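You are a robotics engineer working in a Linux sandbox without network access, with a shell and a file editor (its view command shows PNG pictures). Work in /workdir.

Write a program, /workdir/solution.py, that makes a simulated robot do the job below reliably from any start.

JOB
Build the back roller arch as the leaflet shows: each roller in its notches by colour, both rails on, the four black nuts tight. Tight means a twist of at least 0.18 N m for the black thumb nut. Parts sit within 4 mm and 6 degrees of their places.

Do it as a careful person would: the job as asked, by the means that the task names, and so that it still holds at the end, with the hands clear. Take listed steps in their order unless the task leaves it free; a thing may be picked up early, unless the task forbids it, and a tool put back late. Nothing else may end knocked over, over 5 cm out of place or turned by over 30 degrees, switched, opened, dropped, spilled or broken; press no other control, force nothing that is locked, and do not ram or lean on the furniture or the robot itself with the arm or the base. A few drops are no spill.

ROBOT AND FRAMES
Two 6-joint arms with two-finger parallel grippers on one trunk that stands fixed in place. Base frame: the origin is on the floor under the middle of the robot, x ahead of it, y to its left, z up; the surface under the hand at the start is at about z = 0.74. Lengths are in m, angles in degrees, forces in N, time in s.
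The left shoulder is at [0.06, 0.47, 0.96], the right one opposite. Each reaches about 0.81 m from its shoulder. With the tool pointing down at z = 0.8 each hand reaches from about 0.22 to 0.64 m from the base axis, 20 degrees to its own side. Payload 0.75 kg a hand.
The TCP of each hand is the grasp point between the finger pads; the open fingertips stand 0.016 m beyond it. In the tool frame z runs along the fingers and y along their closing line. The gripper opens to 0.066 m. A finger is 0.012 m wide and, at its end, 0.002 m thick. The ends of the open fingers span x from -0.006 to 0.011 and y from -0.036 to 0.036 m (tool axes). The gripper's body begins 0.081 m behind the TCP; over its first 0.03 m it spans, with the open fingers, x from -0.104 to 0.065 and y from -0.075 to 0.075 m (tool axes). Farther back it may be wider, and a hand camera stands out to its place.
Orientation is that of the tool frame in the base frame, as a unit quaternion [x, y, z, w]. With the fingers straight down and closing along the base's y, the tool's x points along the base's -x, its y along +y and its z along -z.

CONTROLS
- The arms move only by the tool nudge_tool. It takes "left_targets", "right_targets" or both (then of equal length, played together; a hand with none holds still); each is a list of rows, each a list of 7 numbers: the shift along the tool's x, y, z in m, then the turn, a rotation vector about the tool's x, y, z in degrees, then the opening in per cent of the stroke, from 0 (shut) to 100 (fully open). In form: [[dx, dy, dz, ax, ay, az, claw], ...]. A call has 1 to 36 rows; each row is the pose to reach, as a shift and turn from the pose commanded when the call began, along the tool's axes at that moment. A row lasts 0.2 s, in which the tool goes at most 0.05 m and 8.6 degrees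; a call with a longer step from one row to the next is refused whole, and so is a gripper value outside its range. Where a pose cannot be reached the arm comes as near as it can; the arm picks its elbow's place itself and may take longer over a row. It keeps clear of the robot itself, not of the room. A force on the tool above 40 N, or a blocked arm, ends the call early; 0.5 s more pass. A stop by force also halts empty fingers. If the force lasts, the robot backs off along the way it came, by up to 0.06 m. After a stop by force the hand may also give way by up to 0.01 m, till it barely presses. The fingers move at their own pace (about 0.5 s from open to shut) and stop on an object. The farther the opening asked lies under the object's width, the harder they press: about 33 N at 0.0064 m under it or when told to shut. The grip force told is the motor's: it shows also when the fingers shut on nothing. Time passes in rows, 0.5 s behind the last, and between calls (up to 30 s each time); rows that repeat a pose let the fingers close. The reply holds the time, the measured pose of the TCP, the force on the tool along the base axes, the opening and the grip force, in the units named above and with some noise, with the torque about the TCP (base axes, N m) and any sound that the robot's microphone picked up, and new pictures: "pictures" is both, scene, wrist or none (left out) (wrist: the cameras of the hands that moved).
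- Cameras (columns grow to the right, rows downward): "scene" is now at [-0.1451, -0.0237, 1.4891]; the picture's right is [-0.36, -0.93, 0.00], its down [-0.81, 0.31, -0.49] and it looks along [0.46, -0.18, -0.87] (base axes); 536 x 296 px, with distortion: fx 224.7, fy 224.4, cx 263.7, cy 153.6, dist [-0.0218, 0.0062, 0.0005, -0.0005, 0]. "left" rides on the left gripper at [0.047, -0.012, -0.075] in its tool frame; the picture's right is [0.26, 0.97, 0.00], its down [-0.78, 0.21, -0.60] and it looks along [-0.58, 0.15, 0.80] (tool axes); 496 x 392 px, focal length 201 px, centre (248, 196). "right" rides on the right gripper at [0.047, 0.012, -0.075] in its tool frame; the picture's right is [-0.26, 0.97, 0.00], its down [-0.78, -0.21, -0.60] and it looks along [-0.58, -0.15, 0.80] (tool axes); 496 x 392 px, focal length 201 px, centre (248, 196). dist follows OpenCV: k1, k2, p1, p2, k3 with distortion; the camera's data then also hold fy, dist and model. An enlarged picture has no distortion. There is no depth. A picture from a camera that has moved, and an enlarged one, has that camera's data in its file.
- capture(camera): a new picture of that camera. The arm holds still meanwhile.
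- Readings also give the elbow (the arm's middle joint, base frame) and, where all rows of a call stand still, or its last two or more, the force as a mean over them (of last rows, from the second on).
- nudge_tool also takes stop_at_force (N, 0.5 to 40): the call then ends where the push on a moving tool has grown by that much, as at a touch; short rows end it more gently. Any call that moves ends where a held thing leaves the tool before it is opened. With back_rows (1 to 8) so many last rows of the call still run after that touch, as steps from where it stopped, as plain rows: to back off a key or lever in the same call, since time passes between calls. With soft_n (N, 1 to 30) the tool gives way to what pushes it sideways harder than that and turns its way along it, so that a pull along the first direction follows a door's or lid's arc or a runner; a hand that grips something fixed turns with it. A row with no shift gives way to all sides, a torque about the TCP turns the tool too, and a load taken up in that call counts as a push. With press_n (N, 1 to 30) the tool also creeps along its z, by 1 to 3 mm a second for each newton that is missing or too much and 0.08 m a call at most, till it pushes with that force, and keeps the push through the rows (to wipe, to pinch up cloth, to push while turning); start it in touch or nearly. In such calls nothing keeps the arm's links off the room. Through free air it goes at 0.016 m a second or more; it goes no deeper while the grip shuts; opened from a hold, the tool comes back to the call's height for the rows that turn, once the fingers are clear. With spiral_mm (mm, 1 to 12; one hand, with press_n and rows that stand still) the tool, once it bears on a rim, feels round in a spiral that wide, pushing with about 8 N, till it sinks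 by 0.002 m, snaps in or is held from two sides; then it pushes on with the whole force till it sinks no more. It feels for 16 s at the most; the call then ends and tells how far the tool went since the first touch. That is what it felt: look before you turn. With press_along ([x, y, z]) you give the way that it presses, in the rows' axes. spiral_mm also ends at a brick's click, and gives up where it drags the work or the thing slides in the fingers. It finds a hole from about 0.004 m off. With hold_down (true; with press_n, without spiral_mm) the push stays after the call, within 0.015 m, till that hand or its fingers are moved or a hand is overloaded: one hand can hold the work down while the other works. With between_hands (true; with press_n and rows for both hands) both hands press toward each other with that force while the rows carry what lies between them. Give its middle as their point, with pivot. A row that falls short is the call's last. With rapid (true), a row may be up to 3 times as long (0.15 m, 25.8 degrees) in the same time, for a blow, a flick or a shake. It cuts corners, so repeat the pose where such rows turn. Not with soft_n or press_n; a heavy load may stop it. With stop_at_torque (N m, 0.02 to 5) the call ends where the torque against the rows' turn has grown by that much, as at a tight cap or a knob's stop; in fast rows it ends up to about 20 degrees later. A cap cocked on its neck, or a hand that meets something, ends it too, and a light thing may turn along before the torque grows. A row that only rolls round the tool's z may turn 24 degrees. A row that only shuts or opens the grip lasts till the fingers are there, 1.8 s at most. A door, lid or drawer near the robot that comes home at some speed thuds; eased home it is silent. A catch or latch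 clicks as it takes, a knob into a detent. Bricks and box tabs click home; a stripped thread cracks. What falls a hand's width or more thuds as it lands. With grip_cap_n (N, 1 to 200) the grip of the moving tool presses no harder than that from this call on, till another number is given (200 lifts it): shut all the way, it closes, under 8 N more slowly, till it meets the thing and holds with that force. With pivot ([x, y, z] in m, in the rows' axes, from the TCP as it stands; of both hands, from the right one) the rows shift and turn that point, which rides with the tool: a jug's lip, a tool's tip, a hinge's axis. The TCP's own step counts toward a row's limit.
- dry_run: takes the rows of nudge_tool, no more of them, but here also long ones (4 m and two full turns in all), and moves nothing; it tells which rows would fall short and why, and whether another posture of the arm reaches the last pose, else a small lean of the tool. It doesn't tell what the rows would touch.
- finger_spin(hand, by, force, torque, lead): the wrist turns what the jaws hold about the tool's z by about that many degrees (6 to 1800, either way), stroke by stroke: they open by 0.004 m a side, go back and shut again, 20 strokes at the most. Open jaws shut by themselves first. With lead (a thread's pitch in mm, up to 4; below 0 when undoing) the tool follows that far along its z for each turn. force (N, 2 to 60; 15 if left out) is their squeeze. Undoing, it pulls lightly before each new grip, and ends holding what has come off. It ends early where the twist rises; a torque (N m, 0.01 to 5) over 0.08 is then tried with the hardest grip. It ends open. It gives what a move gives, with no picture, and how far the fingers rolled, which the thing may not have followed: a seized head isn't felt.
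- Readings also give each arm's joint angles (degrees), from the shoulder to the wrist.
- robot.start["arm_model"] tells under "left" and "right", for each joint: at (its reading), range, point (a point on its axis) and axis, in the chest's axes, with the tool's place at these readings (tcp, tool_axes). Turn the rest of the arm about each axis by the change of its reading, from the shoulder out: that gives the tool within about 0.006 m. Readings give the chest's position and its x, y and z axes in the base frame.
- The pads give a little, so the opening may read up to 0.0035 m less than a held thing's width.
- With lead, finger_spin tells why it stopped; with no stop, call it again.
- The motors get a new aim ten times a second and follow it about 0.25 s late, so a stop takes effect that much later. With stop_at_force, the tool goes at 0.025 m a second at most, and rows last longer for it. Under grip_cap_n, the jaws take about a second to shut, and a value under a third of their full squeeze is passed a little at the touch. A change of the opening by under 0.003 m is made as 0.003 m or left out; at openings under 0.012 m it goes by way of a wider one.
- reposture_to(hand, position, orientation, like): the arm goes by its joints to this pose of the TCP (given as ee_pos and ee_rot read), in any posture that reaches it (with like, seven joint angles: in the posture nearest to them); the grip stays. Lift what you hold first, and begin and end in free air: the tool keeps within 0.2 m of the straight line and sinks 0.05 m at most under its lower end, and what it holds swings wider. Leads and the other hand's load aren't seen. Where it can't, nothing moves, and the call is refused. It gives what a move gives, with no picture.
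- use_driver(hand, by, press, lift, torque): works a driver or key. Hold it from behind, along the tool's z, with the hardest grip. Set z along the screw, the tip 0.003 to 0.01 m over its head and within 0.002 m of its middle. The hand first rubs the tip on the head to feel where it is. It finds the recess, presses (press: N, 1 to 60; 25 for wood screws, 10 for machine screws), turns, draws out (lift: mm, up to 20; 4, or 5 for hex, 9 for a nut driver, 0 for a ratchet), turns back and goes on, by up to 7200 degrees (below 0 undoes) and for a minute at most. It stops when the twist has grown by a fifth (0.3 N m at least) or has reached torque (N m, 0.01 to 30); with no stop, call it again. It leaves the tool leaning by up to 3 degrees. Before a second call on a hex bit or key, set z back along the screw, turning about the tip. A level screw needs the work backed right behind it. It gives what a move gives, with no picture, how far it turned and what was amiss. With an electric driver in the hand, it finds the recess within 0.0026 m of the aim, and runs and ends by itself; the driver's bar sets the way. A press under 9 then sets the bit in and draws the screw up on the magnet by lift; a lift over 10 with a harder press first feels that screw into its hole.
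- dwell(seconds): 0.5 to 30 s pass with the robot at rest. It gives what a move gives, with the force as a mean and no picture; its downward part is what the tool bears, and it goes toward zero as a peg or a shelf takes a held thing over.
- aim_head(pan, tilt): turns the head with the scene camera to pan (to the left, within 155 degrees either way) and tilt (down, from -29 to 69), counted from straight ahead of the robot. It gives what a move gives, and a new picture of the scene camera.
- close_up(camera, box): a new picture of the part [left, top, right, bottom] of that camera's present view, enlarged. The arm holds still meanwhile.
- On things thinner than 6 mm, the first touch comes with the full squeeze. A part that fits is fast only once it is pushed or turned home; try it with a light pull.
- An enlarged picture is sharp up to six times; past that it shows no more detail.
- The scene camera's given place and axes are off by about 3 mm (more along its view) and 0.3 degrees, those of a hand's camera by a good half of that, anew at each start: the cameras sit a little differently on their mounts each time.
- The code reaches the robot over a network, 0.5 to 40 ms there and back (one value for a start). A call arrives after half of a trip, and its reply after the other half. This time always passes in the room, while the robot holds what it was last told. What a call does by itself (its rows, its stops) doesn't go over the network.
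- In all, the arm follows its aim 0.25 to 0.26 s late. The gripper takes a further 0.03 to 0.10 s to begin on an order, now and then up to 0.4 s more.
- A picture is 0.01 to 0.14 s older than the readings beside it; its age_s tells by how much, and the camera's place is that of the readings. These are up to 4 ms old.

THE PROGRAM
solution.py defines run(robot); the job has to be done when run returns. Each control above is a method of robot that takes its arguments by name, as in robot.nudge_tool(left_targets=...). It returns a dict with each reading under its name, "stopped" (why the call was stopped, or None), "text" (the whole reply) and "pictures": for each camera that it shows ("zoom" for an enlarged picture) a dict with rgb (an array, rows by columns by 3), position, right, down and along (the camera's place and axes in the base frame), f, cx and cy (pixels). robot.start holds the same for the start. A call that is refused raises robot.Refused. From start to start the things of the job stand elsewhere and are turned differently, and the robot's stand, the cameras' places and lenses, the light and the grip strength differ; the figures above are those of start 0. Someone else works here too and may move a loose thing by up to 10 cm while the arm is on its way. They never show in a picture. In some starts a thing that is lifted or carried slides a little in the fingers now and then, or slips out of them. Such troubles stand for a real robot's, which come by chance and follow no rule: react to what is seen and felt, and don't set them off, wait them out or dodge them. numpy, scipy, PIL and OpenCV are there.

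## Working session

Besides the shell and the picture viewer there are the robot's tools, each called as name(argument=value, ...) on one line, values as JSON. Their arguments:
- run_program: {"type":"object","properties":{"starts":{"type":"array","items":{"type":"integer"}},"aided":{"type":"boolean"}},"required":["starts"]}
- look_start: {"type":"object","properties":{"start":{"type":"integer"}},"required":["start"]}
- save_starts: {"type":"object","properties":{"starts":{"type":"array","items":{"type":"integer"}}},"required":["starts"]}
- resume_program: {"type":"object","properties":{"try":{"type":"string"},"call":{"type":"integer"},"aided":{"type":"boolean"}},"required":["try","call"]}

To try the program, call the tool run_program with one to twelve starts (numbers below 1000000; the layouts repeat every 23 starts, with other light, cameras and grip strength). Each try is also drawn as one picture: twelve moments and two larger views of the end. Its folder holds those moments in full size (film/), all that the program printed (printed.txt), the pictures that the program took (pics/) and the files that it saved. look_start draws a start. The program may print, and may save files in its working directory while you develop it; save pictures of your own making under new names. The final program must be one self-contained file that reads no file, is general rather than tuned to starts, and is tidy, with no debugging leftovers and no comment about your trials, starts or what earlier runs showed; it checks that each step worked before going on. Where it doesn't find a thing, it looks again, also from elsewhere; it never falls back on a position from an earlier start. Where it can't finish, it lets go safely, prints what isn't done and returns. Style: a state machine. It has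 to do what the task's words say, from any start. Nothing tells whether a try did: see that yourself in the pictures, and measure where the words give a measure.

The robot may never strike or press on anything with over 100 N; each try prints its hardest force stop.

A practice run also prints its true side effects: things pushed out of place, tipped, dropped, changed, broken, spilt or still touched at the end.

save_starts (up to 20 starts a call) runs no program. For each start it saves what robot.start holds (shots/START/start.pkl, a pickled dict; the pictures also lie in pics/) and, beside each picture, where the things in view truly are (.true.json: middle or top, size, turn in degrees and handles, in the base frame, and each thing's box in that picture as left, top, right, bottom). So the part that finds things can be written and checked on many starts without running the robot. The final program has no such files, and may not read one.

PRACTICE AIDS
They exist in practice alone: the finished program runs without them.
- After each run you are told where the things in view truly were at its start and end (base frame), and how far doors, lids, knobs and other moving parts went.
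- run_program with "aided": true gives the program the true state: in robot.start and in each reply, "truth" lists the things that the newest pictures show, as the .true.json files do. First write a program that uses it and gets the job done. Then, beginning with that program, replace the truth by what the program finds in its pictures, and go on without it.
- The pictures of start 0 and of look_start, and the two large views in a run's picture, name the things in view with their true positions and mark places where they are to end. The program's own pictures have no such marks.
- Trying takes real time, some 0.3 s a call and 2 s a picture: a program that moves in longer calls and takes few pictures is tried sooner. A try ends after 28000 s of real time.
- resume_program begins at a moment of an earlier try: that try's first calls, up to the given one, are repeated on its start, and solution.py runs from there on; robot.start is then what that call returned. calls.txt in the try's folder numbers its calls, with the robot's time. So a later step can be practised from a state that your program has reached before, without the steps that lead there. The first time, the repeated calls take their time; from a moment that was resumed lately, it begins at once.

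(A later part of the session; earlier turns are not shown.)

```bash
cd /workdir/dev; cat p5_arm.py p6_bench.py
```

```text
# ---------------------------------------------------------------- arms

OPEN = 0.066
PINCH = pose((0.003, 0, 0.011), (0, 0.8 * DEG, 0))  # amid the pads near their tips, in line with the wrist
CLEAR_Z = TABLE_Z + 0.135
PLAY = 0.05
STIFFNESS = np.array([1.0, 1.0, 1.0, 0.4, 0.4, 0.3]) / DEG
IN_PLANE = np.array([False, True, True, False, True, False])  # the joints that move the tool in the arm's own plane


def friction(side, q):
    """How far each aim must lead its joint to bear the weight, and how much more to move it either way."""
    lever = levers(side, q)
    load = np.array([0, lever[1] @ (0.55, 1.8, 0.35), lever[2] @ (0, 0.7, 0.7), 2.5 * lever[3, 2], lever[4, 2], 0])
    return -load * DEG, np.array([0.14, 0.19 + 0.54 * abs(load[1]), 0.38, 0.12, 0.15, 0.11]) * DEG


def eased(steps):
    """Shares of a way, with shorter steps at both ends."""
    count = int(np.ceil(steps)) + (2 if steps > 2 else 0) or 1
    sizes = np.minimum(np.minimum(np.arange(1, count + 1), np.arange(count, 0, -1)), 3)
    return np.cumsum(sizes) / sizes.sum()


def tool_pose(position, heading, pitch=0.0, roll=0.0):
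    """Pinches a point from above with the camera toward the heading; pitch and roll swing the tips ahead and left."""
    return pose(position, rot((0, 0, heading)) @ rot((roll, 0, 0)) @ rot((0, -pitch, 0)) @ DOWN) @ inv(PINCH)


class Arm:
    """One arm. Its pose is the true one, as far as the cameras have shown how it differs from the readings."""

    def __init__(self, bench, side):
        self.bench, self.belief, self.side = bench, bench.belief, side
        start, belief = bench.robot.start, bench.belief
        self.base = Body(belief, spread(1.5, 0.1), pose(shoulder(side)))
        self.mean = np.zeros(15)  # six joint offsets, six shares of play, three flexes under weight
        self.slot = belief.add(self, np.diag(np.r_[0.8, 0.8, 1, 3, 2, 3, [PLAY] * 6, [0.7] * 3] * DEG) ** 2)
        self.q = read_joints(side, start)
        self.read(start)
        mount = inv(forward(side, self.q)) @ camera_pose(start["pictures"][side])
        self.camera = Body(belief, spread(2, 0.25), mount, self)
        self.aim, self.aim_known = forward(side, self.q), False
        self.claw = OPEN

    # where it is

    def read(self, reply):
        q = read_joints(self.side, reply)
        kept = np.exp(-np.abs(q - self.q).sum() / (25 * DEG))
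        self.mean[6:12] *= kept
        play = slice(self.slot.start + 6, self.slot.start + 12)
        self.belief.fade(play, kept, np.eye(6) * (PLAY * DEG) ** 2 * (1 - kept ** 2))
        self.q, self.gap, self.torque = q, reply[self.side + "_finger_gap"], np.array(reply[self.side + "_torque"])

    def error_slopes(self, q):
        return np.hstack([np.eye(6), np.eye(6), np.diag(levers(self.side, q)[:, 2])[:, [1, 2, 4]]])

    def misplacement(self):
        return self.base.pose @ pose(-shoulder(self.side))

    def pose_at(self, q):
        return self.misplacement() @ forward(self.side, q + self.error_slopes(q) @ self.mean)

    @property
    def pose(self):
        return self.pose_at(self.q)

    def state(self):
        by_error = self.error_slopes(self.q)
        _, axes, places = chain(self.side, self.q + by_error @ self.mean)
        slopes = self.base.state()[1]
        slopes[:, self.slot] = np.vstack([np.cross(places, axes).T, axes.T]) @ by_error
        return self.pose, slopes

    def correct(self, step):
        self.mean += step

    def joints_for(self, tool):
        """The readings at which the tool truly has this pose."""
        true = inverse(self.side, inv(self.misplacement()) @ tool)
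        q = true - self.error_slopes(true) @ self.mean
        return true - self.error_slopes(q) @ self.mean

    def strain(self, *tools):
        """How near the worst of these poses is to the end of the arm's reach: 0 if well within, inf if beyond."""
        joints = np.array([self.joints_for(tool) for tool in tools])
        room = np.minimum(joints - JOINT_LOW, JOINT_HIGH - joints).min(0) / DEG
        return np.square(np.maximum(0, 1 - room / (5, 5, 24, 12, 12, 12))).sum() if room.min() > 0 else np.inf

    def bearing(self, point):
        """The heading from the shoulder to a point."""
        x, y, _ = point - shoulder(self.side)
        return np.arctan2(y, x)

    def reach(self, tool):
        q = np.clip(self.joints_for(tool), JOINT_LOW - JOINT_SLACK, JOINT_HIGH + JOINT_SLACK)
        if apart(self.pose_at(q), tool) > 0.02:
            raise Trouble("a pose is out of reach")
        return q

    # how it is driven

    def aim_for(self, q, way=0, press=0.0):
        """The aim that brings the joints to q, moving them the given ways, and presses down with the given force."""
        sag, band = friction(self.side, q)
        load = sum(part.shape.WEIGHT for part in self.bench.parts if part.parent is self)
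        lead = levers(self.side, q)[:, 2] * (press - load) / STIFFNESS
        return forward(self.side, q + sag + band * way + lead)

    def fix_aim(self):
        """Commands the present pose outright, since rows count from a command that isn't told."""
        aim = self.aim_for(self.q)
        try:
            self.bench.call("reposture_to", hand=self.side, position=aim[:3, 3].tolist(),
                            orientation=Rotation.from_matrix(aim[:3, :3]).as_quat().tolist(),
                            like=np.insert(self.q / DEG, 2, 0).tolist())
            self.aim, self.aim_known = aim, True
        except self.bench.robot.Refused as refusal:
            say('REFUSED', refusal)

    def send(self, aims, **options):
        """Plays these aims, putting in more rows where a step is too long."""
        if not self.aim_known:
            self.fix_aim()
        filled = [self.aim]
        for aim in aims:
            last = filled[-1]
            step = twist(inv(last) @ aim)
            count = int(max(np.linalg.norm(step[:3]) / 0.045, np.linalg.norm(step[3:]) / (8.3 * DEG))) + 1
            filled += [blend(last, aim, (k + 1) / count) for k in range(count)]
        for first in range(1, len(filled), 36):
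            back, self.aim = inv(self.aim), filled[first:first + 36][-1]
            rows = [[*np.round(twist(back @ aim) / [1, 1, 1, DEG, DEG, DEG], 7).tolist(), 100 * self.claw / OPEN]
                    for aim in filled[first:first + 36]]
            reply = self.bench.call("nudge_tool", pictures="none", **{self.side + "_targets": rows}, **options)
            self.aim_known &= "out of reach" not in reply["text"]
            if reply["stopped"]:
                self.aim, self.aim_known = forward(self.side, self.q), False
                raise Stopped(reply["stopped"])

    def follow(self, path, press=0.0, **options):
        """Takes the joints along a path, lets them come to rest and eases off."""
        ways = np.clip(np.diff([self.q] + list(path), axis=0) * len(path) / (0.04 * DEG), -1, 1)
        aims = [self.aim_for(q, way) for q, way in zip(path, ways)]
        self.send(aims + [self.aim_for(path[-1], way, press) for way in (ways[-1], ways[-1], 0)], **options)

    def straight(self, start, end, step):
        """Joint readings along a straight way of the tool."""
        way = twist(inv(start) @ end)
        length = max(np.linalg.norm(way[:3]), 0.25 * np.linalg.norm(way[3:]))
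        return [self.reach(blend(start, end, share)) for share in eased(length / step)]

    def swing(self, start, end, step=0.035):
        """A straight way in the joints, in which the tool goes about one step a row."""
        turn = np.abs(end - start)
        length = max(apart(forward(self.side, end), forward(self.side, start)), 0.55 * turn[:3].max(), 0.2 * turn.sum())
        return [start + (end - start) * share for share in eased(length / step)]

    def go(self, target, step=0.01, **how):
        self.follow(self.straight(self.pose, target, step), **how)

    def go_by(self, stops, step):
        legs = [leg for leg in zip([self.pose] + stops, stops) if np.abs(leg[0] - leg[1]).max() > 0.002]
        self.follow([q for leg in legs for q in self.straight(*leg, step)] or [self.q])

    def above(self, tool, z=CLEAR_Z):
        """The pose over this one at that height or more, drawn in if the arm is too short."""
        high = raised(tool, max(0, z - tool[2, 3]))
        inward = unit((shoulder(self.side) - high[:3, 3]) * (1, 1, 0))
        for drawn_in in np.arange(0, 0.08, 0.005):
            if self.strain(shifted(high, drawn_in * inward)) < 0.6:
                return shifted(high, drawn_in * inward)
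        return high

    def travel(self, target, step=0.035):
        """Goes up, across and down to the target."""
        out, over = self.above(self.pose), self.above(target)
        path = self.straight(self.pose, out, 0.02) if apart(self.pose, out) > 0.002 else [self.q]
        path += self.swing(path[-1], self.reach(over), step)
        self.follow(path + (self.straight(over, target, 0.02) if apart(over, target) > 0.002 else []))

    def settle(self, target, within, tries=4):
        """Corrects till the tool is within so many m of the target sideways (three times that in height)."""
        goal = self.reach(target)
        tool, axes, places = chain(self.side, goal)
        slopes = np.cross(axes, (tool @ PINCH)[:3, 3] - places) * (1, 1, 0.33)
        for _ in range(tries):
            miss = goal - self.q
            if np.linalg.norm(miss @ slopes) < within:
                break
            off = [np.linalg.norm(miss * group @ slopes) > 0.5 * within for group in (IN_PLANE, ~IN_PLANE)]
            ways = np.sign(miss) * np.where(IN_PLANE, *off)
            self.send([self.aim_for(np.where(ways, goal, self.q), k * ways) for k in (-1, -1, 1, 1, 1, 0)])
        else:
            self.aim_known = np.linalg.norm((goal - self.q) @ slopes) < 3 * MM

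    def set_claw(self, opening, rows=2, **options):
        self.claw = float(np.clip(opening, 0, OPEN))
        if not self.aim_known:
            self.fix_aim()
        self.send([self.aim] * rows, **options)


# ---------------------------------------------------------------- the bench: parts, seats and cameras

PLAIN, SURE, GONE = 0.66, 0.5, 0.45  # qualities of a fit
ON_TABLE = {FRAME: spread((4, 4, 0.3), (0.15, 0.1, 2)), RAIL: spread((4, 4, 0.4), (1, 0.1, 2)),
            ROLLER: spread((4, 4, 2.5), (2, 0.3, 6)), NUT: spread((4, 4, 0.3), (0.5, 0.5, 1))}
ASKEW = {RAIL: spread(5, (10, 2, 2)), ROLLER: spread(7, (10, 0.3, 10)), NUT: spread(4, (12, 12, 1))}
STILL = spread((0.2, 0.2, 0), (0, 0, 0.05))
NUDGED = {FRAME: spread((4, 4, 0), (0, 0, 1.5)), RAIL: spread((6, 6, 0), (0, 0, 2)),
          ROLLER: spread((5, 5, 2), (2, 0, 6)), NUT: spread((6, 6, 0), 0)}
IN_SEAT = {RAIL: spread((0.5, 0.5, 0.2), (0.4, 0.05, 0.15)), ROLLER: spread((0.6, 1.2, 0.7), (0.3, 0.1, 0.5)),
           NUT: spread((0.2, 0.2, 0.4), 0.3)}
LEAFLET = ("black", "teal", "beige")  # the pairs of rollers, from the top of the arch outward


Find = namedtuple("Find", "quality place cov")


class Part(Body):
    def __init__(self, belief, name, shape, colour):
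        super().__init__(belief, ON_TABLE[shape])
        self.name, self.shape, self.colour = name, shape, colour
        self.found, self.home = False, None
        self.awkward, self.relays = False, 0
        self.hints = []  # where to look for it, once it is lost

    def lose(self):
        self.put(self.pose, ON_TABLE[self.shape])
        self.found, self.hints = False, [self.pose[:3, 3]] * (self.shape is not FRAME)

    @property
    def loose(self):
        return self.found and self.parent is None


class Seat:
    """A place in the frame for one part. The frame's x points to the robot's left and its y toward the robot."""

    def __init__(self, name, shape, colour, place, cost=0.0):
        self.name, self.shape, self.colour, self.place, self.cost = name, shape, colour, place, cost
        self.part, self.tried, self.done = None, False, False

    def takes(self, part):
        return (part.shape, part.colour) == (self.shape, self.colour)


def stages():
    """The seats, grouped in the leaflet's order."""
    def at(*place):
        return pose(np.array(place) * MM)

    rollers = [[Seat(f"{side} {colour} roller", ROLLER, colour, at(k * u, 0, floor + ROLLER.AXLE))
                for side, k in SIDES.items()] for colour, (u, floor) in zip(LEAFLET, FRAME.NOTCHES)]
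    walls = {"far": -FRAME.STUD[1], "near": FRAME.STUD[1]}
    rails = [Seat(f"{wall} rail", RAIL, "brown", at(0, v, FRAME.FLAT), 8 * (v > 0)) for wall, v in walls.items()]
    nuts = [Seat(f"{wall} {side} nut", NUT, "black", at(k * FRAME.STUD[0], v, FRAME.FLAT + RAIL.THICK))
            for wall, v in walls.items() for side, k in SIDES.items()]
    return rollers + [rails, nuts]


class Bench:
    """Keeps track of the arms and the parts."""

    def __init__(self, robot):
        self.robot, self.belief = robot, Belief()
        self.arms = {side: Arm(self, side) for side in SIDES}
        self.head = Body(self.belief, spread(0.01, 0.001))
        self.scene_camera = Body(self.belief, spread((3, 3, 5), 0.3), parent=self.head)
        self.frame = Part(self.belief, "frame", FRAME, "wood")
        self.rollers = [Part(self.belief, colour + " roller", ROLLER, colour) for colour in 2 * LEAFLET[::-1]]
        self.rails = [Part(self.belief, "rail", RAIL, "brown") for _ in range(2)]
        self.nuts = [Part(self.belief, "nut", NUT, "black") for _ in range(4)]
        self.parts = [self.frame] + self.rollers + self.rails + self.nuts
        self.stages = stages()
        self.seats = sum(self.stages, [])
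        self.failures = Counter()  # how often an arm and a grip have failed with a part or at a seat

    def call(self, control, **arguments):
        reply = getattr(self.robot, control)(**arguments)
        if "left_ee_pos" in reply:
            for arm in self.arms.values():
                arm.read(reply)
        return reply

    def other(self, arm):
        return self.arms["left" if arm.side == "right" else "right"]

    def spares(self, seat):
        """The loose parts that suit a seat."""
        return [part for part in self.parts if part.loose and seat.takes(part)]

    def intrusion(self, points, *ignored):
        """How deep the deepest of these points lies in a known part that no hand holds."""
        return max((part.shape.depths(apply(inv(part.pose), points)).max() for part in self.parts
                    if part.found and part not in ignored and not isinstance(part.parent, Arm)), default=-1)

    def clearance(self, points, *ignored):
        """How near these points come to the table or to a known part."""
        return min(points[:, 2].min() - TABLE_Z, -self.intrusion(points, *ignored))

    def clash(self, tool, opening, *ignored):
        """A cost for how far a hand at this pose would run into things."""
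        depths = (1 * MM - self.clearance(apply(tool, fingers(opening).probes), *ignored),
                  14 * MM - self.clearance(apply(tool, GRIPPER_BODY)))
        return 0.5 * np.maximum(depths, 0).sum() / MM

    def astray(self, part):
        """Whether a loose part lies tilted or on the frame."""
        spots = np.abs(apply(inv(self.frame.pose) @ part.pose, part.shape.spots))[:, :2]
        return tilt_of(part.pose) > 12 * DEG or (spots < (FRAME.LENGTH * MM, FRAME.OUTER * MM)).all(1).any()

    # pictures

    def aim_head(self, pan, tilt=47.0):
        self.overview = self.call("aim_head", pan=float(pan), tilt=float(tilt))["pictures"]["scene"]
        self.head.mean = camera_pose(self.overview)

    def close_up(self, name, camera, picture, point, zoom):
        """An enlarged picture round a point, given a whole picture of that camera."""
        seen = apply(inv(camera.pose), point)
        size = np.array(picture["rgb"].shape[1::-1])
        half = size / 2 / zoom
        middle = np.clip(seen[:2] / seen[2] * picture["f"] + (picture["cx"], picture["cy"]), half, size - half)
        return self.call("close_up", camera=name, box=np.r_[middle - half, middle + half].tolist())["pictures"]["zoom"]

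    def scene_view(self, point, zoom):
        return View(self.close_up("scene", self.scene_camera, self.overview, point, zoom), self.scene_camera)

    def hand_view(self, arm, point=None, zoom=3):
        """A view from a hand: whole, or enlarged round a point."""
        if point is None:
            picture = self.call("capture", camera=arm.side)["pictures"][arm.side]
        else:
            picture = self.close_up(arm.side, arm.camera, self.robot.start["pictures"][arm.side], point, zoom)
        return View(picture, arm.camera, Hand(arm.gap))

    # fitting

    def fit(self, view, part):
        others = [(other.shape, other.pose) for other in self.parts if other.found and other is not part]
        others += [(Hand(arm.gap, whole=True), arm.pose) for arm in self.arms.values() if arm.camera is not view.camera]
        return Fit(view, part.shape, part.colour, *self.belief.expect(view.camera, part),
                   [(shape, inv(place) @ part.pose) for shape, place in others])

    def observe(self, view, part):
        """Learns a part's pose from a view if it fits there. Gives the fit."""
        fit = self.fit(view, part)
        if fit.quality > SURE:
            self.belief.learn(view.camera, part, fit.pose, fit.cov)
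        return fit

    def track(self, views, part, *shifts):
        """Follows a part, with all that is seated in it, taking a larger shift only if it fits clearly better.

        Gives how well it fits, or nan if it is out of sight.
        """
        group = [part] + [other for other in self.parts if other.parent is part and other.found]
        sights = list(itertools.product(views, group))
        before, tried = self.belief.snapshot(), []
        for rank, shift in enumerate(shifts):
            self.belief.restore(before)
            part.loosen(shift)
            fits = [self.observe(*sight) for sight in sights]
            counts = [min(fit.count, 120) for fit in fits]
            if sum(counts) > 25:
                quality = np.average([fit.quality for fit in fits], weights=counts)
                tried.append((quality - 0.04 * rank, quality, self.belief.snapshot()))
                sights = [sights[k] for k in np.argsort(counts)[::-1] if counts[k]]
        _, quality, after = max(tried, key=lambda trial: trial[0], default=(0, np.nan, before))
        self.belief.restore(after if quality > SURE else before)
        return quality

    def look(self, *arms):
        """Takes views from these hands and follows the frame in them."""
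        views = [self.hand_view(arm) for arm in arms]
        self.follow_frame(views)
        return views

    def follow_frame(self, views):
        for seat in self.seats:
            if seat.done:
                seat.part.put(self.frame.pose @ seat.place, IN_SEAT[seat.shape], self.frame)
        return self.track(views, self.frame, STILL, NUDGED[FRAME])

    # finding

    def finds(self, view, part, count, tumbled):
        """Where a missing part fits in a view, the best first."""
        hue = {"beige": "wood"}
        alike = [(other.shape, other.pose) for other in self.parts
                 if other.found and hue.get(other.colour, other.colour) == hue.get(part.colour, part.colour)]
        finds = []
        for place in hunt(view, part.shape, np.where(view.covered(alike), 0.35, view.colour(part.colour)), count, tumbled):
            reversed_frame = part is self.frame and place[1, 0] < 0
            part.put(place @ HALF_TURN if reversed_frame else place, (ASKEW if tumbled else ON_TABLE)[part.shape])
            fit = self.fit(view, part)
            place = view.camera.pose @ fit.pose
            sunk = max(0, TABLE_Z - 3 * MM - apply(place, part.shape.corners)[:, 2].min())
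            if fit.quality > SURE and fit.count > 40 and self.vacant(part.shape, place):
                finds.append(Find(fit.quality - 15 * sunk * tumbled, place, fit.cov))
        return sorted(finds, key=lambda find: -find.quality)

    def search(self, view):
        """Looks through a view for the missing parts. For those that may have tumbled it only notes hints."""
        finds = {}
        for part in self.parts:
            if part.found or any(self.find_seated(view, seat, part) for seat in self.seats):
                continue
            tumbled = part.home is not None and part is not self.frame
            kind = part.shape, part.colour, tumbled
            if kind not in finds:
                finds[kind] = self.finds(view, part, 14 if part.shape is NUT else 8, tumbled)
            find = next((find for find in finds[kind] if self.vacant(part.shape, find.place)), None)
            if find and tumbled:
                point = find.place[:3, 3]
                part.hints = [hint for hint in part.hints if np.linalg.norm(hint - point) > 0.04] + [point]
            elif find and find.quality > PLAIN:
                part.put(find.place, ON_TABLE[part.shape])
                part.found = self.observe(view, part).quality > SURE
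                part.home = part.pose if part.found else None

    def find_seated(self, view, seat, part):
        """Whether a part that was lost at a seat is in it after all."""
        if seat.part or not seat.tried or not self.frame.found or not seat.takes(part):
            return False
        doubt = spread((0, 0, 3), 0) if seat.shape is NUT else 0
        part.put(self.frame.pose @ seat.place, IN_SEAT[seat.shape] + doubt, self.frame)
        fit = self.fit(view, part)
        if fit.quality > 0.6 and fit.count > 40:
            self.observe(view, part)
            seat.part, seat.done, part.found = part, seat.shape is not NUT, True
        return part.found

    def vacant(self, shape, place):
        """Whether a part could be there without running through a known one."""
        spots = apply(place, shape.spots)
        return not any((part.shape.depths(apply(inv(part.pose), spots)) > 0).mean() > 0.15
                       for part in self.parts if part.found)

    def review(self, view):
        """Confirms the loose parts in a view, forgets those that are gone and looks for the missing ones."""
        if self.frame.found and self.follow_frame([view]) < GONE:
            self.frame.lose()
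        for part in self.parts[1:]:
            if part.loose and self.track([view], part, STILL, NUDGED[part.shape]) < GONE:
                part.lose()
        self.search(view)

    def park(self, arm):
        home = tool_pose((0.24, 0.44 * SIDES[arm.side], 1.05), -0.2 * SIDES[arm.side])
        if apart(arm.pose, home) > 0.05:
            arm.travel(home)

    def look_from_head(self):
        for arm in self.arms.values():
            self.park(arm)
        self.aim_head(0)
        self.review(self.scene_view((0.52, -0.03, TABLE_Z), 2.2))
        middle = self.frame.pose[1, 3] if self.frame.found else 0
        for side in SIDES.values():
            self.review(self.scene_view((0.52, middle + 0.16 * side, TABLE_Z), 3.3))

    def hover(self, point, height):
        """Brings a hand's camera over a point. Gives the arm."""
        options = []
        for arm, aside, pitch in itertools.product(self.arms.values(), (0, -70, 70, -140, 140), (0, 15, 30, 45)):
            tool = tool_pose(point, arm.bearing(point) + aside * DEG, pitch * DEG) @ pose((0.5 * height, 0, -height))
            options.append((4 * arm.strain(tool) + abs(pitch - 20) * DEG + abs(aside) / 200 + self.clash(tool, OPEN)
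                            + np.linalg.norm(point - shoulder(arm.side)), arm, tool))
        _, arm, tool = cheapest(options, "place to look from")
        self.park(self.other(arm))
        arm.claw = OPEN
        arm.travel(tool)
        return arm

    def look_from_above(self, x, y):
        self.review(self.hand_view(self.hover(np.array([x, y, TABLE_Z]), 0.19)))

    def inspect(self, part, point):
        """Looks closely for a lost part at a point, in whatever way it lies, and checks from a second side."""
        def closely():
            self.look(arm)
            return self.hand_view(arm, point, zoom) if zoom else self.hand_view(arm)

        height, zoom = {RAIL: (0.17, None), ROLLER: (0.13, 1.6), NUT: (0.11, 2.4)}[part.shape]
        point = np.r_[point[:2], min(point[2], TABLE_Z + 0.05)]
        arm = self.hover(point, height)
        view = closely()
        if any(self.find_seated(view, seat, part) for seat in self.seats):
            return
        firsts = self.finds(view, part, 14, True)[:5]
        if firsts:
            point = firsts[0].place[:3, 3]
            swings = [pose(point, way) @ pose(-point) @ arm.pose for way in grid((-0.25, 0.25), (-0.25, 0.25), [0])]
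            arm.go(min(swings, key=lambda tool: arm.strain(tool) + self.clash(tool, OPEN)), 0.02)
            view, seconds = closely(), []
            for quality, place, cov in firsts:
                part.put(place, cov + 0.1 * ASKEW[part.shape])
                seconds.append((quality + self.fit(view, part).quality, place, cov))
            _, place, cov = max(seconds, key=lambda second: second[0])
            part.put(place, cov + 0.1 * ASKEW[part.shape])
            part.found = self.observe(view, part).quality > SURE
            if part.shape is not ROLLER and tilt_of(part.pose) < 12 * DEG and part.pose[2, 3] < TABLE_Z + 0.007:
                part.put(flat(*part.pose[:2, 3], yaw_of(part.pose)), ON_TABLE[part.shape])
                self.observe(view, part)
```

```bash
cd /workdir/dev; cat p7b_relay.py p8_job.py devlog.py; cat res.py
```

```text
class Relay(Skill):
    """Moves a part that lies badly to a free place, from where it can be taken as usual."""
    DETOUR = DEAREST = 60

    def rests(self, part):
        """Poses in which the part may be let go, each with a cost."""
        return [(other.home, 0) for other in self.bench.parts if other.shape is part.shape and other.home is not None]

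    def spots(self, part):
        """The best few rests that are free, as seats."""
        goals = [self.frame.pose @ seat.place for seat in self.bench.seats if seat.takes(part) and not seat.part]
        return [Seat(part.name, part.shape, part.colour, inv(self.frame.pose) @ place,
                     cost + 20 * min(apart(place, goal) for goal in goals))
                for place, cost in self.rests(part)
                if self.bench.intrusion(apply(place, part.shape.corners), part) < -5 * MM]

    def placing(self, arm, grip, seat):
        return self.handling(arm, grip, self.frame.pose @ seat.place, grip.release, *self.moved)

    def over_spot(self, height):
        return raised(aligned(self.place @ self.way.placing, self.part, self.place, self.part.shape.AXIS), height)

    def set_down(self):
        self.carry(self.over_spot(0.03))
        self.arm.go(self.over_spot(0.008))
        self.watch()
        self.arm.go(self.over_spot(0), 0.003)
        self.let_go()
        self.part.put(self.place, ON_TABLE[self.part.shape] + NUDGED[self.part.shape])
        if tilt_of(self.place) > 5 * DEG:
            self.part.lose()
        self.withdraw()

    def work(self, part):
        self.moved, part.relays = [part], part.relays + 1
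        self.pick(self.plan([part], self.spots(part)).taking)
        self.lift(0.035)
        self.set_down()


class RollerRelay(Relay):
    GRIPS = [Grip(backed(tool_pose((0, 0, 0), np.pi / 2, pitch), -0.004), abs(pitch), *RollerFit.GRIPS[0][2:])
             for pitch in np.arange(-20, 21, 10) * DEG]
    GRIPS += [Grip(tool_pose((0, k * ROLLER.BALL_AT * MM, 0), np.pi / 2, pitch), 2, *RollerFit.GRIPS[-1][2:])
              for k in (1, -1) for pitch in np.arange(-30, 41, 10) * DEG]
    GUISES = RollerFit.GUISES


class RailRelay(Relay):
    GRIPS = [Grip(tool_pose(np.array([u, 0, arc(u) + 5.5]) * MM, np.pi, pitch), abs(u) / 146, *RailFit.GRIPS[0][2:])
             for u in (-146, -73, 0, 73, 146) for pitch in np.arange(-20, 41, 10) * DEG]
    GUISES = RailFit.GUISES


class NutRelay(Relay):
    """Also rights a nut, in two goes if it lies upside down: first on its rim, then on its foot."""
    GRIPS = NutFit.GRIPS + [Grip(backed(tool_pose((0, 0, 0.008), 0, pitch), 0.002), 1, *NutFit.GRIPS[0][2:])
                            for pitch in np.r_[-175:0:10, 45:180:10] * DEG]
    GUISES = SPINS

    def rests(self, part):
        """On the bare table where the rails lay."""
        points = sorted((apply(rail.home, (u, 0, 0)) for rail in self.bench.rails for u in np.arange(-0.12, 0.17, 0.04)),
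                        key=lambda point: np.linalg.norm(point - part.pose[:3, 3]))[:8]
        turns = [(np.eye(3), 0)]
        if tilt_of(part.pose) > 60 * DEG:
            points = points[::2]
            turns += [(rot((0, 0, yaw)) @ rot((0, tilt * DEG, 0)), cost) for yaw in np.arange(0, 360, 45) * DEG
                      for tilt, cost in ((25, 3), (90, 12), (100, 13))]
        places = [(pose(point, turn), cost) for point in points for turn, cost in turns]
        return [(raised(place, TABLE_Z - apply(place, NUT.corners)[:, 2].min()), cost) for place, cost in places]


# ---------------------------------------------------------------- the job

class Job:
    """A state machine: each state does its work and gives the next state."""
    FITS = {ROLLER: RollerFit, RAIL: RailFit, NUT: NutFit}
    RELAYS = {ROLLER: RollerRelay, RAIL: RailRelay, NUT: NutRelay}
    PATIENCE = 9  # troubles and detours since a seat was last filled

    def __init__(self, robot):
        self.robot, self.bench = robot, Bench(robot)
        self.skill, self.setbacks, self.most_done = None, 0, 0
        self.shifts = self.draws = 0

    def run(self):
        state = self.survey
        while state:
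            try:
                state = state()
            except (Trouble, self.robot.Refused) as trouble:
                print("Trouble:", trouble)
                self.setbacks += 1
                state = self.recover if self.setbacks < self.PATIENCE + 3 else self.report

    def open_seats(self):
        """The unfinished seats of the first unfinished stage."""
        return next(filter(None, ([seat for seat in stage if not seat.done] for stage in self.bench.stages)), [])

    def lacking(self):
        """Whether something is still to be found for the next step."""
        seats = [seat for seat in self.open_seats() if not seat.part]
        return not self.bench.frame.found or bool(seats) and len(self.bench.spares(seats[0])) < len(seats)

    def strays(self):
        return [part for part in self.bench.parts[1:] if part.loose and (part.awkward or self.bench.astray(part))]

    def survey(self):
        self.bench.look_from_head()
        return self.search

    def search(self):
        """Follows up the hints, and looks over the table with the hands while something is lacking."""
        bench = self.bench
        middle = bench.frame.pose[1, 3] if bench.frame.found else 0
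        spots = [(x, middle + aside) for aside in (-0.25, 0, 0.25) for x in (0.42, 0.64)]
        while True:
            for part in bench.parts:
                while part.hints and not part.found:
                    bench.inspect(part, part.hints.pop())
            if not spots or not self.lacking():
                break
            bench.look_from_above(*spots.pop())
        if not bench.frame.found:
            raise Trouble("the frame is not to be seen")
        return self.decide

    def decide(self):
        bench, seats = self.bench, self.open_seats()
        done = sum(seat.done for seat in bench.seats)
        if done > self.most_done:
            self.most_done, self.setbacks = done, 0
        if not seats or self.setbacks >= self.PATIENCE:
            return self.finish
        if self.strays():
            return self.relay
        if not done and self.shifts < 3 and FrameShift(bench).best_place() is not None:
            return self.shift_frame
        if seats[0].shape is RAIL and self.draws < 4 and max(map(EndDraw(bench).wanted, bench.arms.values())) > 0.012:
            return self.draw_end
        return self.assemble

    def relay(self):
        part = self.strays()[0]
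        self.skill = self.RELAYS[part.shape](self.bench)
        self.skill.work(part)
        self.setbacks += 1
        return self.decide if part.found else self.survey

    def shift_frame(self):
        self.shifts += 1
        self.skill = FrameShift(self.bench)
        self.skill.work()
        return self.decide

    def draw_end(self):
        self.draws += 1
        self.skill = EndDraw(self.bench)
        self.skill.work()
        return self.decide

    def assemble(self):
        seats = self.open_seats()
        self.skill = self.FITS[seats[0].shape](self.bench)
        self.skill.work(seats)
        return self.survey if self.lacking() or seats[0].shape not in [seat.shape for seat in self.open_seats()] else self.decide

    def recover(self):
        if self.skill:
            self.skill.abandon()
        for arm in self.bench.arms.values():
            for part in self.bench.parts:
                if part.parent is arm:
                    part.lose()
            if arm.claw == 0:
                arm.set_claw(arm.gap + 0.012)
                arm.go(backed(arm.pose, 0.02))
        return self.survey if self.setbacks < self.PATIENCE else self.finish

    def finish(self):
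        for arm in self.bench.arms.values():
            self.bench.park(arm)
        return self.report

    def report(self):
        undone = [seat.name for seat in self.bench.seats if not seat.done]
        print("Not done: " + ", ".join(undone) if undone else "The arch is built.")


def run(robot):
    Job(robot).run()


# ---------------------------------------------------------------- DEV ONLY
import pickle, time, traceback
np.set_printoptions(precision=2, suppress=True, linewidth=200)
class Log:
    def __init__(s,robot):
        s.robot=robot; s.start=robot.start; s.Refused=robot.Refused; s.log=[('start',{},s.strip(robot.start))]; s.n=0; s.notes=[]; s.last=robot.start; s.t=0
    def strip(s,r):
        r=dict(r); r['pictures']={c:{k:(v if k!='rgb' else cv2.imencode('.png',v)[1]) for k,v in p.items()} for c,p in (r.get('pictures') or {}).items()}; return r
    def __getattr__(s,name):
        def f(**kw):
            r=getattr(s.robot,name)(**kw);r['_pic']=s.n+1;[p.__setitem__('n',s.n+1) for p in (r.get('pictures') or {}).values()]; s.n+=1; s.last=r; s.t=r.get('t',s.t)
            if r.get('stopped'): dbg('   !! stopped',s.n,r['stopped'])
            s.log.append((name,kw,s.strip(r))); return r
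        return f
    def save(s): pickle.dump(s.log,open('log.pkl','wb')); pickle.dump(s.notes,open('notes.pkl','wb'))
LOG=None
def say(*a): print(f'[{LOG.n} t{LOG.t:.0f}]',*[f'{x:.2f}' if isinstance(x,float) else x for x in a])
def truth(name,r=None): return [t for t in (r or LOG.last).get('truth',[]) if name in t['name']]
def mmdeg(T): return twist(T)/[MM,MM,MM,DEG,DEG,DEG]
_obs=Bench.observe
def _observe(self,view,part):
    before=inv(view.camera.pose)@part.pose
    fit=_obs(self,view,part)
    if fit.count:
        px,_,_,_,sh=fit.project(fit.pose)
        LOG.notes.append(('fit',view.n,part.name,fit.quality,fit.count,px[sh].astype(np.float32),mmdeg(inv(before)@fit.pose),np.sqrt(np.diag(fit.cov))/[MM,MM,MM,DEG,DEG,DEG],fit.pose,fit.points[sh].astype(np.float32),fit.tint))
    return fit
Bench.observe=_observe
_vi=View.__init__
def _vinit(self,picture,*a):
    self.n=picture.get('n',0);_vi(self,picture,*a)
View.__init__=_vinit
_tr=Bench.track
def _track(self,views,part,*shifts):
    p0=part.pose;q=_tr(self,views,part,*shifts)
    LOG.notes.append(('track',views[-1].n,part.name,q,mmdeg(inv(p0)@part.pose),'held' if isinstance(part.parent,Arm) else 'seated' if part.parent else 'loose'))
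    return q
Bench.track=_track
DBG=None
def dbg(*a):
    global DBG
    if DBG is None: DBG=open('dbg.txt','w')
    print(f'[{LOG.n} t{LOG.t:.0f}]',*[f'{x:.2f}' if isinstance(x,float) else str(x).replace('\n','') for x in a],file=DBG,flush=True)
say=dbg
def wrapm(cls,name,show):
    f=getattr(cls,name)
    def g(self,*a,**k):
        r=f(self,*a,**k);dbg(cls.__name__+'.'+name,*show(self,r,*a));return r
    setattr(cls,name,g)
_print=print
def print(*a,**k):
    if 'file' not in k and LOG: dbg('PRINT',*a);_print(f'[{LOG.n}]',*a,**k)
    else: _print(*a,**k)
lastq=lambda n=2:np.array([x[3] for x in LOG.notes if x[0]=='track'][-n:])
wrapm(Bench,'look_from_head',lambda s,r:['missing',[p.name for p in s.parts if not p.found]])
wrapm(Bench,'look_from_above',lambda s,r,*a:[a,'missing',[p.name for p in s.parts if not p.found]])
wrapm(FrameShift,'best_place',lambda s,r:[mmdeg(s.frame.pose),None if r is None else mmdeg(r)])
wrapm(EndDraw,'work',lambda s,r:[s.arm.side,mmdeg(s.frame.pose),[round(s.wanted(a)*1000) for a in s.bench.arms.values()]])
wrapm(FrameShift,'work',lambda s,r:[mmdeg(s.frame.pose)])
wrapm(Skill,'sight',lambda s,r:[s.part.name,lastq()])
wrapm(Skill,'pick',lambda s,r,*a:[s.part.name,s.arm.side,s.arm.gap*1000,s.part.pose[:3,3]*1000])
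wrapm(Skill,'follow_held',lambda s,r,*a:[lastq(),'in hand',(inv(PINCH)@s.part.mean@s.grip.tool@PINCH)[:3,3]*1000 if isinstance(s,RailFit) else (inv(PINCH)@s.part.mean)[:3,3]*1000,'d',[x for x in LOG.notes if x[0]=='track'][-1][4].round(1),
   'miss',(s.axle_misses() if isinstance(s,RollerFit) else s.hole_misses() if isinstance(s,RailFit) else s.miss() if isinstance(s,NutFit) else np.zeros(1)).ravel().round(4)*1000])
def lean(t): return round(180-tilt_of(t)/DEG)
def wayinfo(s,w): return [w.seat.name,w.arm.side,'cost',float(w.cost),'grip',[g is w.grip for g in s.GRIPS].index(True),'lean',lean(w.part.pose@w.taking),lean(w.placing if not isinstance(w.placing,tuple) else w.placing[0]),round(w.placing[1]/DEG) if isinstance(w.placing,tuple) else '']
wrapm(Skill,'plan',lambda s,r,*a:wayinfo(s,r))
wrapm(NutFit,'regrip',lambda s,r,*a:[lastq(),s.miss()*1000,'off',mmdeg(inv(r)@s.arm.pose).round(1),s.arm.gap*1000,'frame',mmdeg(s.frame.pose)[[0,1,5]].round(1)])
_ls=Skill.leave_seated
def _leave(s):
    dbg('SEATED',s.seat.name,lastq(),mmdeg(inv(s.place)@s.part.pose).round(1));_ls(s)
Skill.leave_seated=_leave
def main(robot): Job(robot).run();print('t',LOG.t,'cpu',round(time.process_time()))
def run(robot):
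    global LOG
    LOG=robot=Log(robot)
    try: main(robot)
    except Exception: traceback.print_exc(file=__import__('sys').stdout)
    finally: robot.save()
wrapm(Bench,'inspect',lambda s,r,p,pt:[p.name,pt*1000,p.found,mmdeg(p.pose).round(),'tilt',round(tilt_of(p.pose)/DEG)])
_finds=Bench.finds
def _f(s,view,part,count,tumbled):
    if tumbled and hasattr(LOG,'log') and LOG.__class__.__name__=='Log':
        st=dict(arms={k:(a.mean.copy(),a.q.copy(),a.gap,a.base.mean,a.camera.mean) for k,a in s.arms.items()},cov=s.belief.cov.astype(np.float64).copy(),head=s.head.mean,sc=s.scene_camera.mean,
                parts=[(p.found,p.pose,p.parent is s.frame) for p in s.parts],part=s.parts.index(part),cam=next((k for k,a in s.arms.items() if a.camera is view.camera),'scene'),n=view.n)
        LOG.notes.append(('state',view.n,st))
    r=_finds(s,view,part,count,tumbled)
    if tumbled: dbg('finds',view.n,part.name,[(round(float(f.quality),2),(f.place[:3,3]*1000).round().astype(int).tolist(),round(tilt_of(f.place)/DEG)) for f in r[:4]])
    return r
Bench.finds=_f
import io,base64,zlib
SHAPES=dict(FRAME=FRAME,ROLLER=ROLLER,RAIL=RAIL,NUT=NUT)
def freeze(job):
    class P(pickle.Pickler):
        def persistent_id(s,o):
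            if o is job.robot: return 'robot'
            if isinstance(o,Shape): return next(k for k,v in SHAPES.items() if v is o)
            if isinstance(o,type) and globals().get(o.__name__) is o and o.__name__ not in('Counter',): return 'class '+o.__name__
    f=io.BytesIO();d=dict(job.__dict__,skill=None);ov=job.bench.__dict__.pop('overview',None);P(f).dump(d);job.bench.overview=ov
    return zlib.compress(f.getvalue())
def thaw(robot,blob):
    class U(pickle.Unpickler):
        def persistent_load(s,k): return robot if k=='robot' else globals()[k[6:]] if k.startswith('class ') else SHAPES[k]
    job=Job(robot) if 0 else Job.__new__(Job);job.__dict__=U(io.BytesIO(zlib.decompress(blob))).load()
    return job
_decide=Job.decide
def _dec(s):
    if isinstance(LOG,Log):
        try: LOG.notes.append(('job',LOG.n,freeze(s)))
        except Exception as e: dbg('freeze failed',e)
    return _decide(s)
Job.decide=_dec
"""res.py RUN CALL [extra code file]: builds a solution that resumes from the frozen job at that call"""
import sys,base64,pickle,subprocess
from lg import *
run,call=sys.argv[1],int(sys.argv[2])
N=notes(run);js=[n for n in N if n[0]=='job'];j=[n for n in js if n[1]<=call][-1]
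print('job states',[n[1] for n in js],'-> resume at call',j[1])
st=load(run)[0][2]
meta={c:{k:(np.asarray(v).tolist() if k!='rgb' else v.shape) for k,v in p.items() if k in('rgb','f','cx','cy')} for c,p in st['pictures'].items()}
open('x_res.py','w').write(f'''
BLOB={base64.b64encode(j[2])!r}
def main(robot):
    robot.n={j[1]}*0
    robot.start=dict(robot.start,pictures={{c:dict(p,rgb=np.zeros(p['rgb'],np.uint8)) for c,p in {meta!r}.items()}})
    robot.log[0]=('start',{{}},robot.strip(robot.start))
    job=thaw(robot,base64.b64decode(BLOB));job.setbacks=0
    for a in job.bench.arms.values(): a.aim_known=False
    tweak(job)
    job.survey0,job.survey=job.survey,lambda:(job.__dict__.pop('survey'),job.decide)[1]
    job.run();print('t',LOG.t,'cpu',round(time.process_time()))
def tweak(job): pass
'''+(open(sys.argv[3]).read() if len(sys.argv)>3 else ''))
subprocess.run(['./mk.sh','x_res.py'])
```

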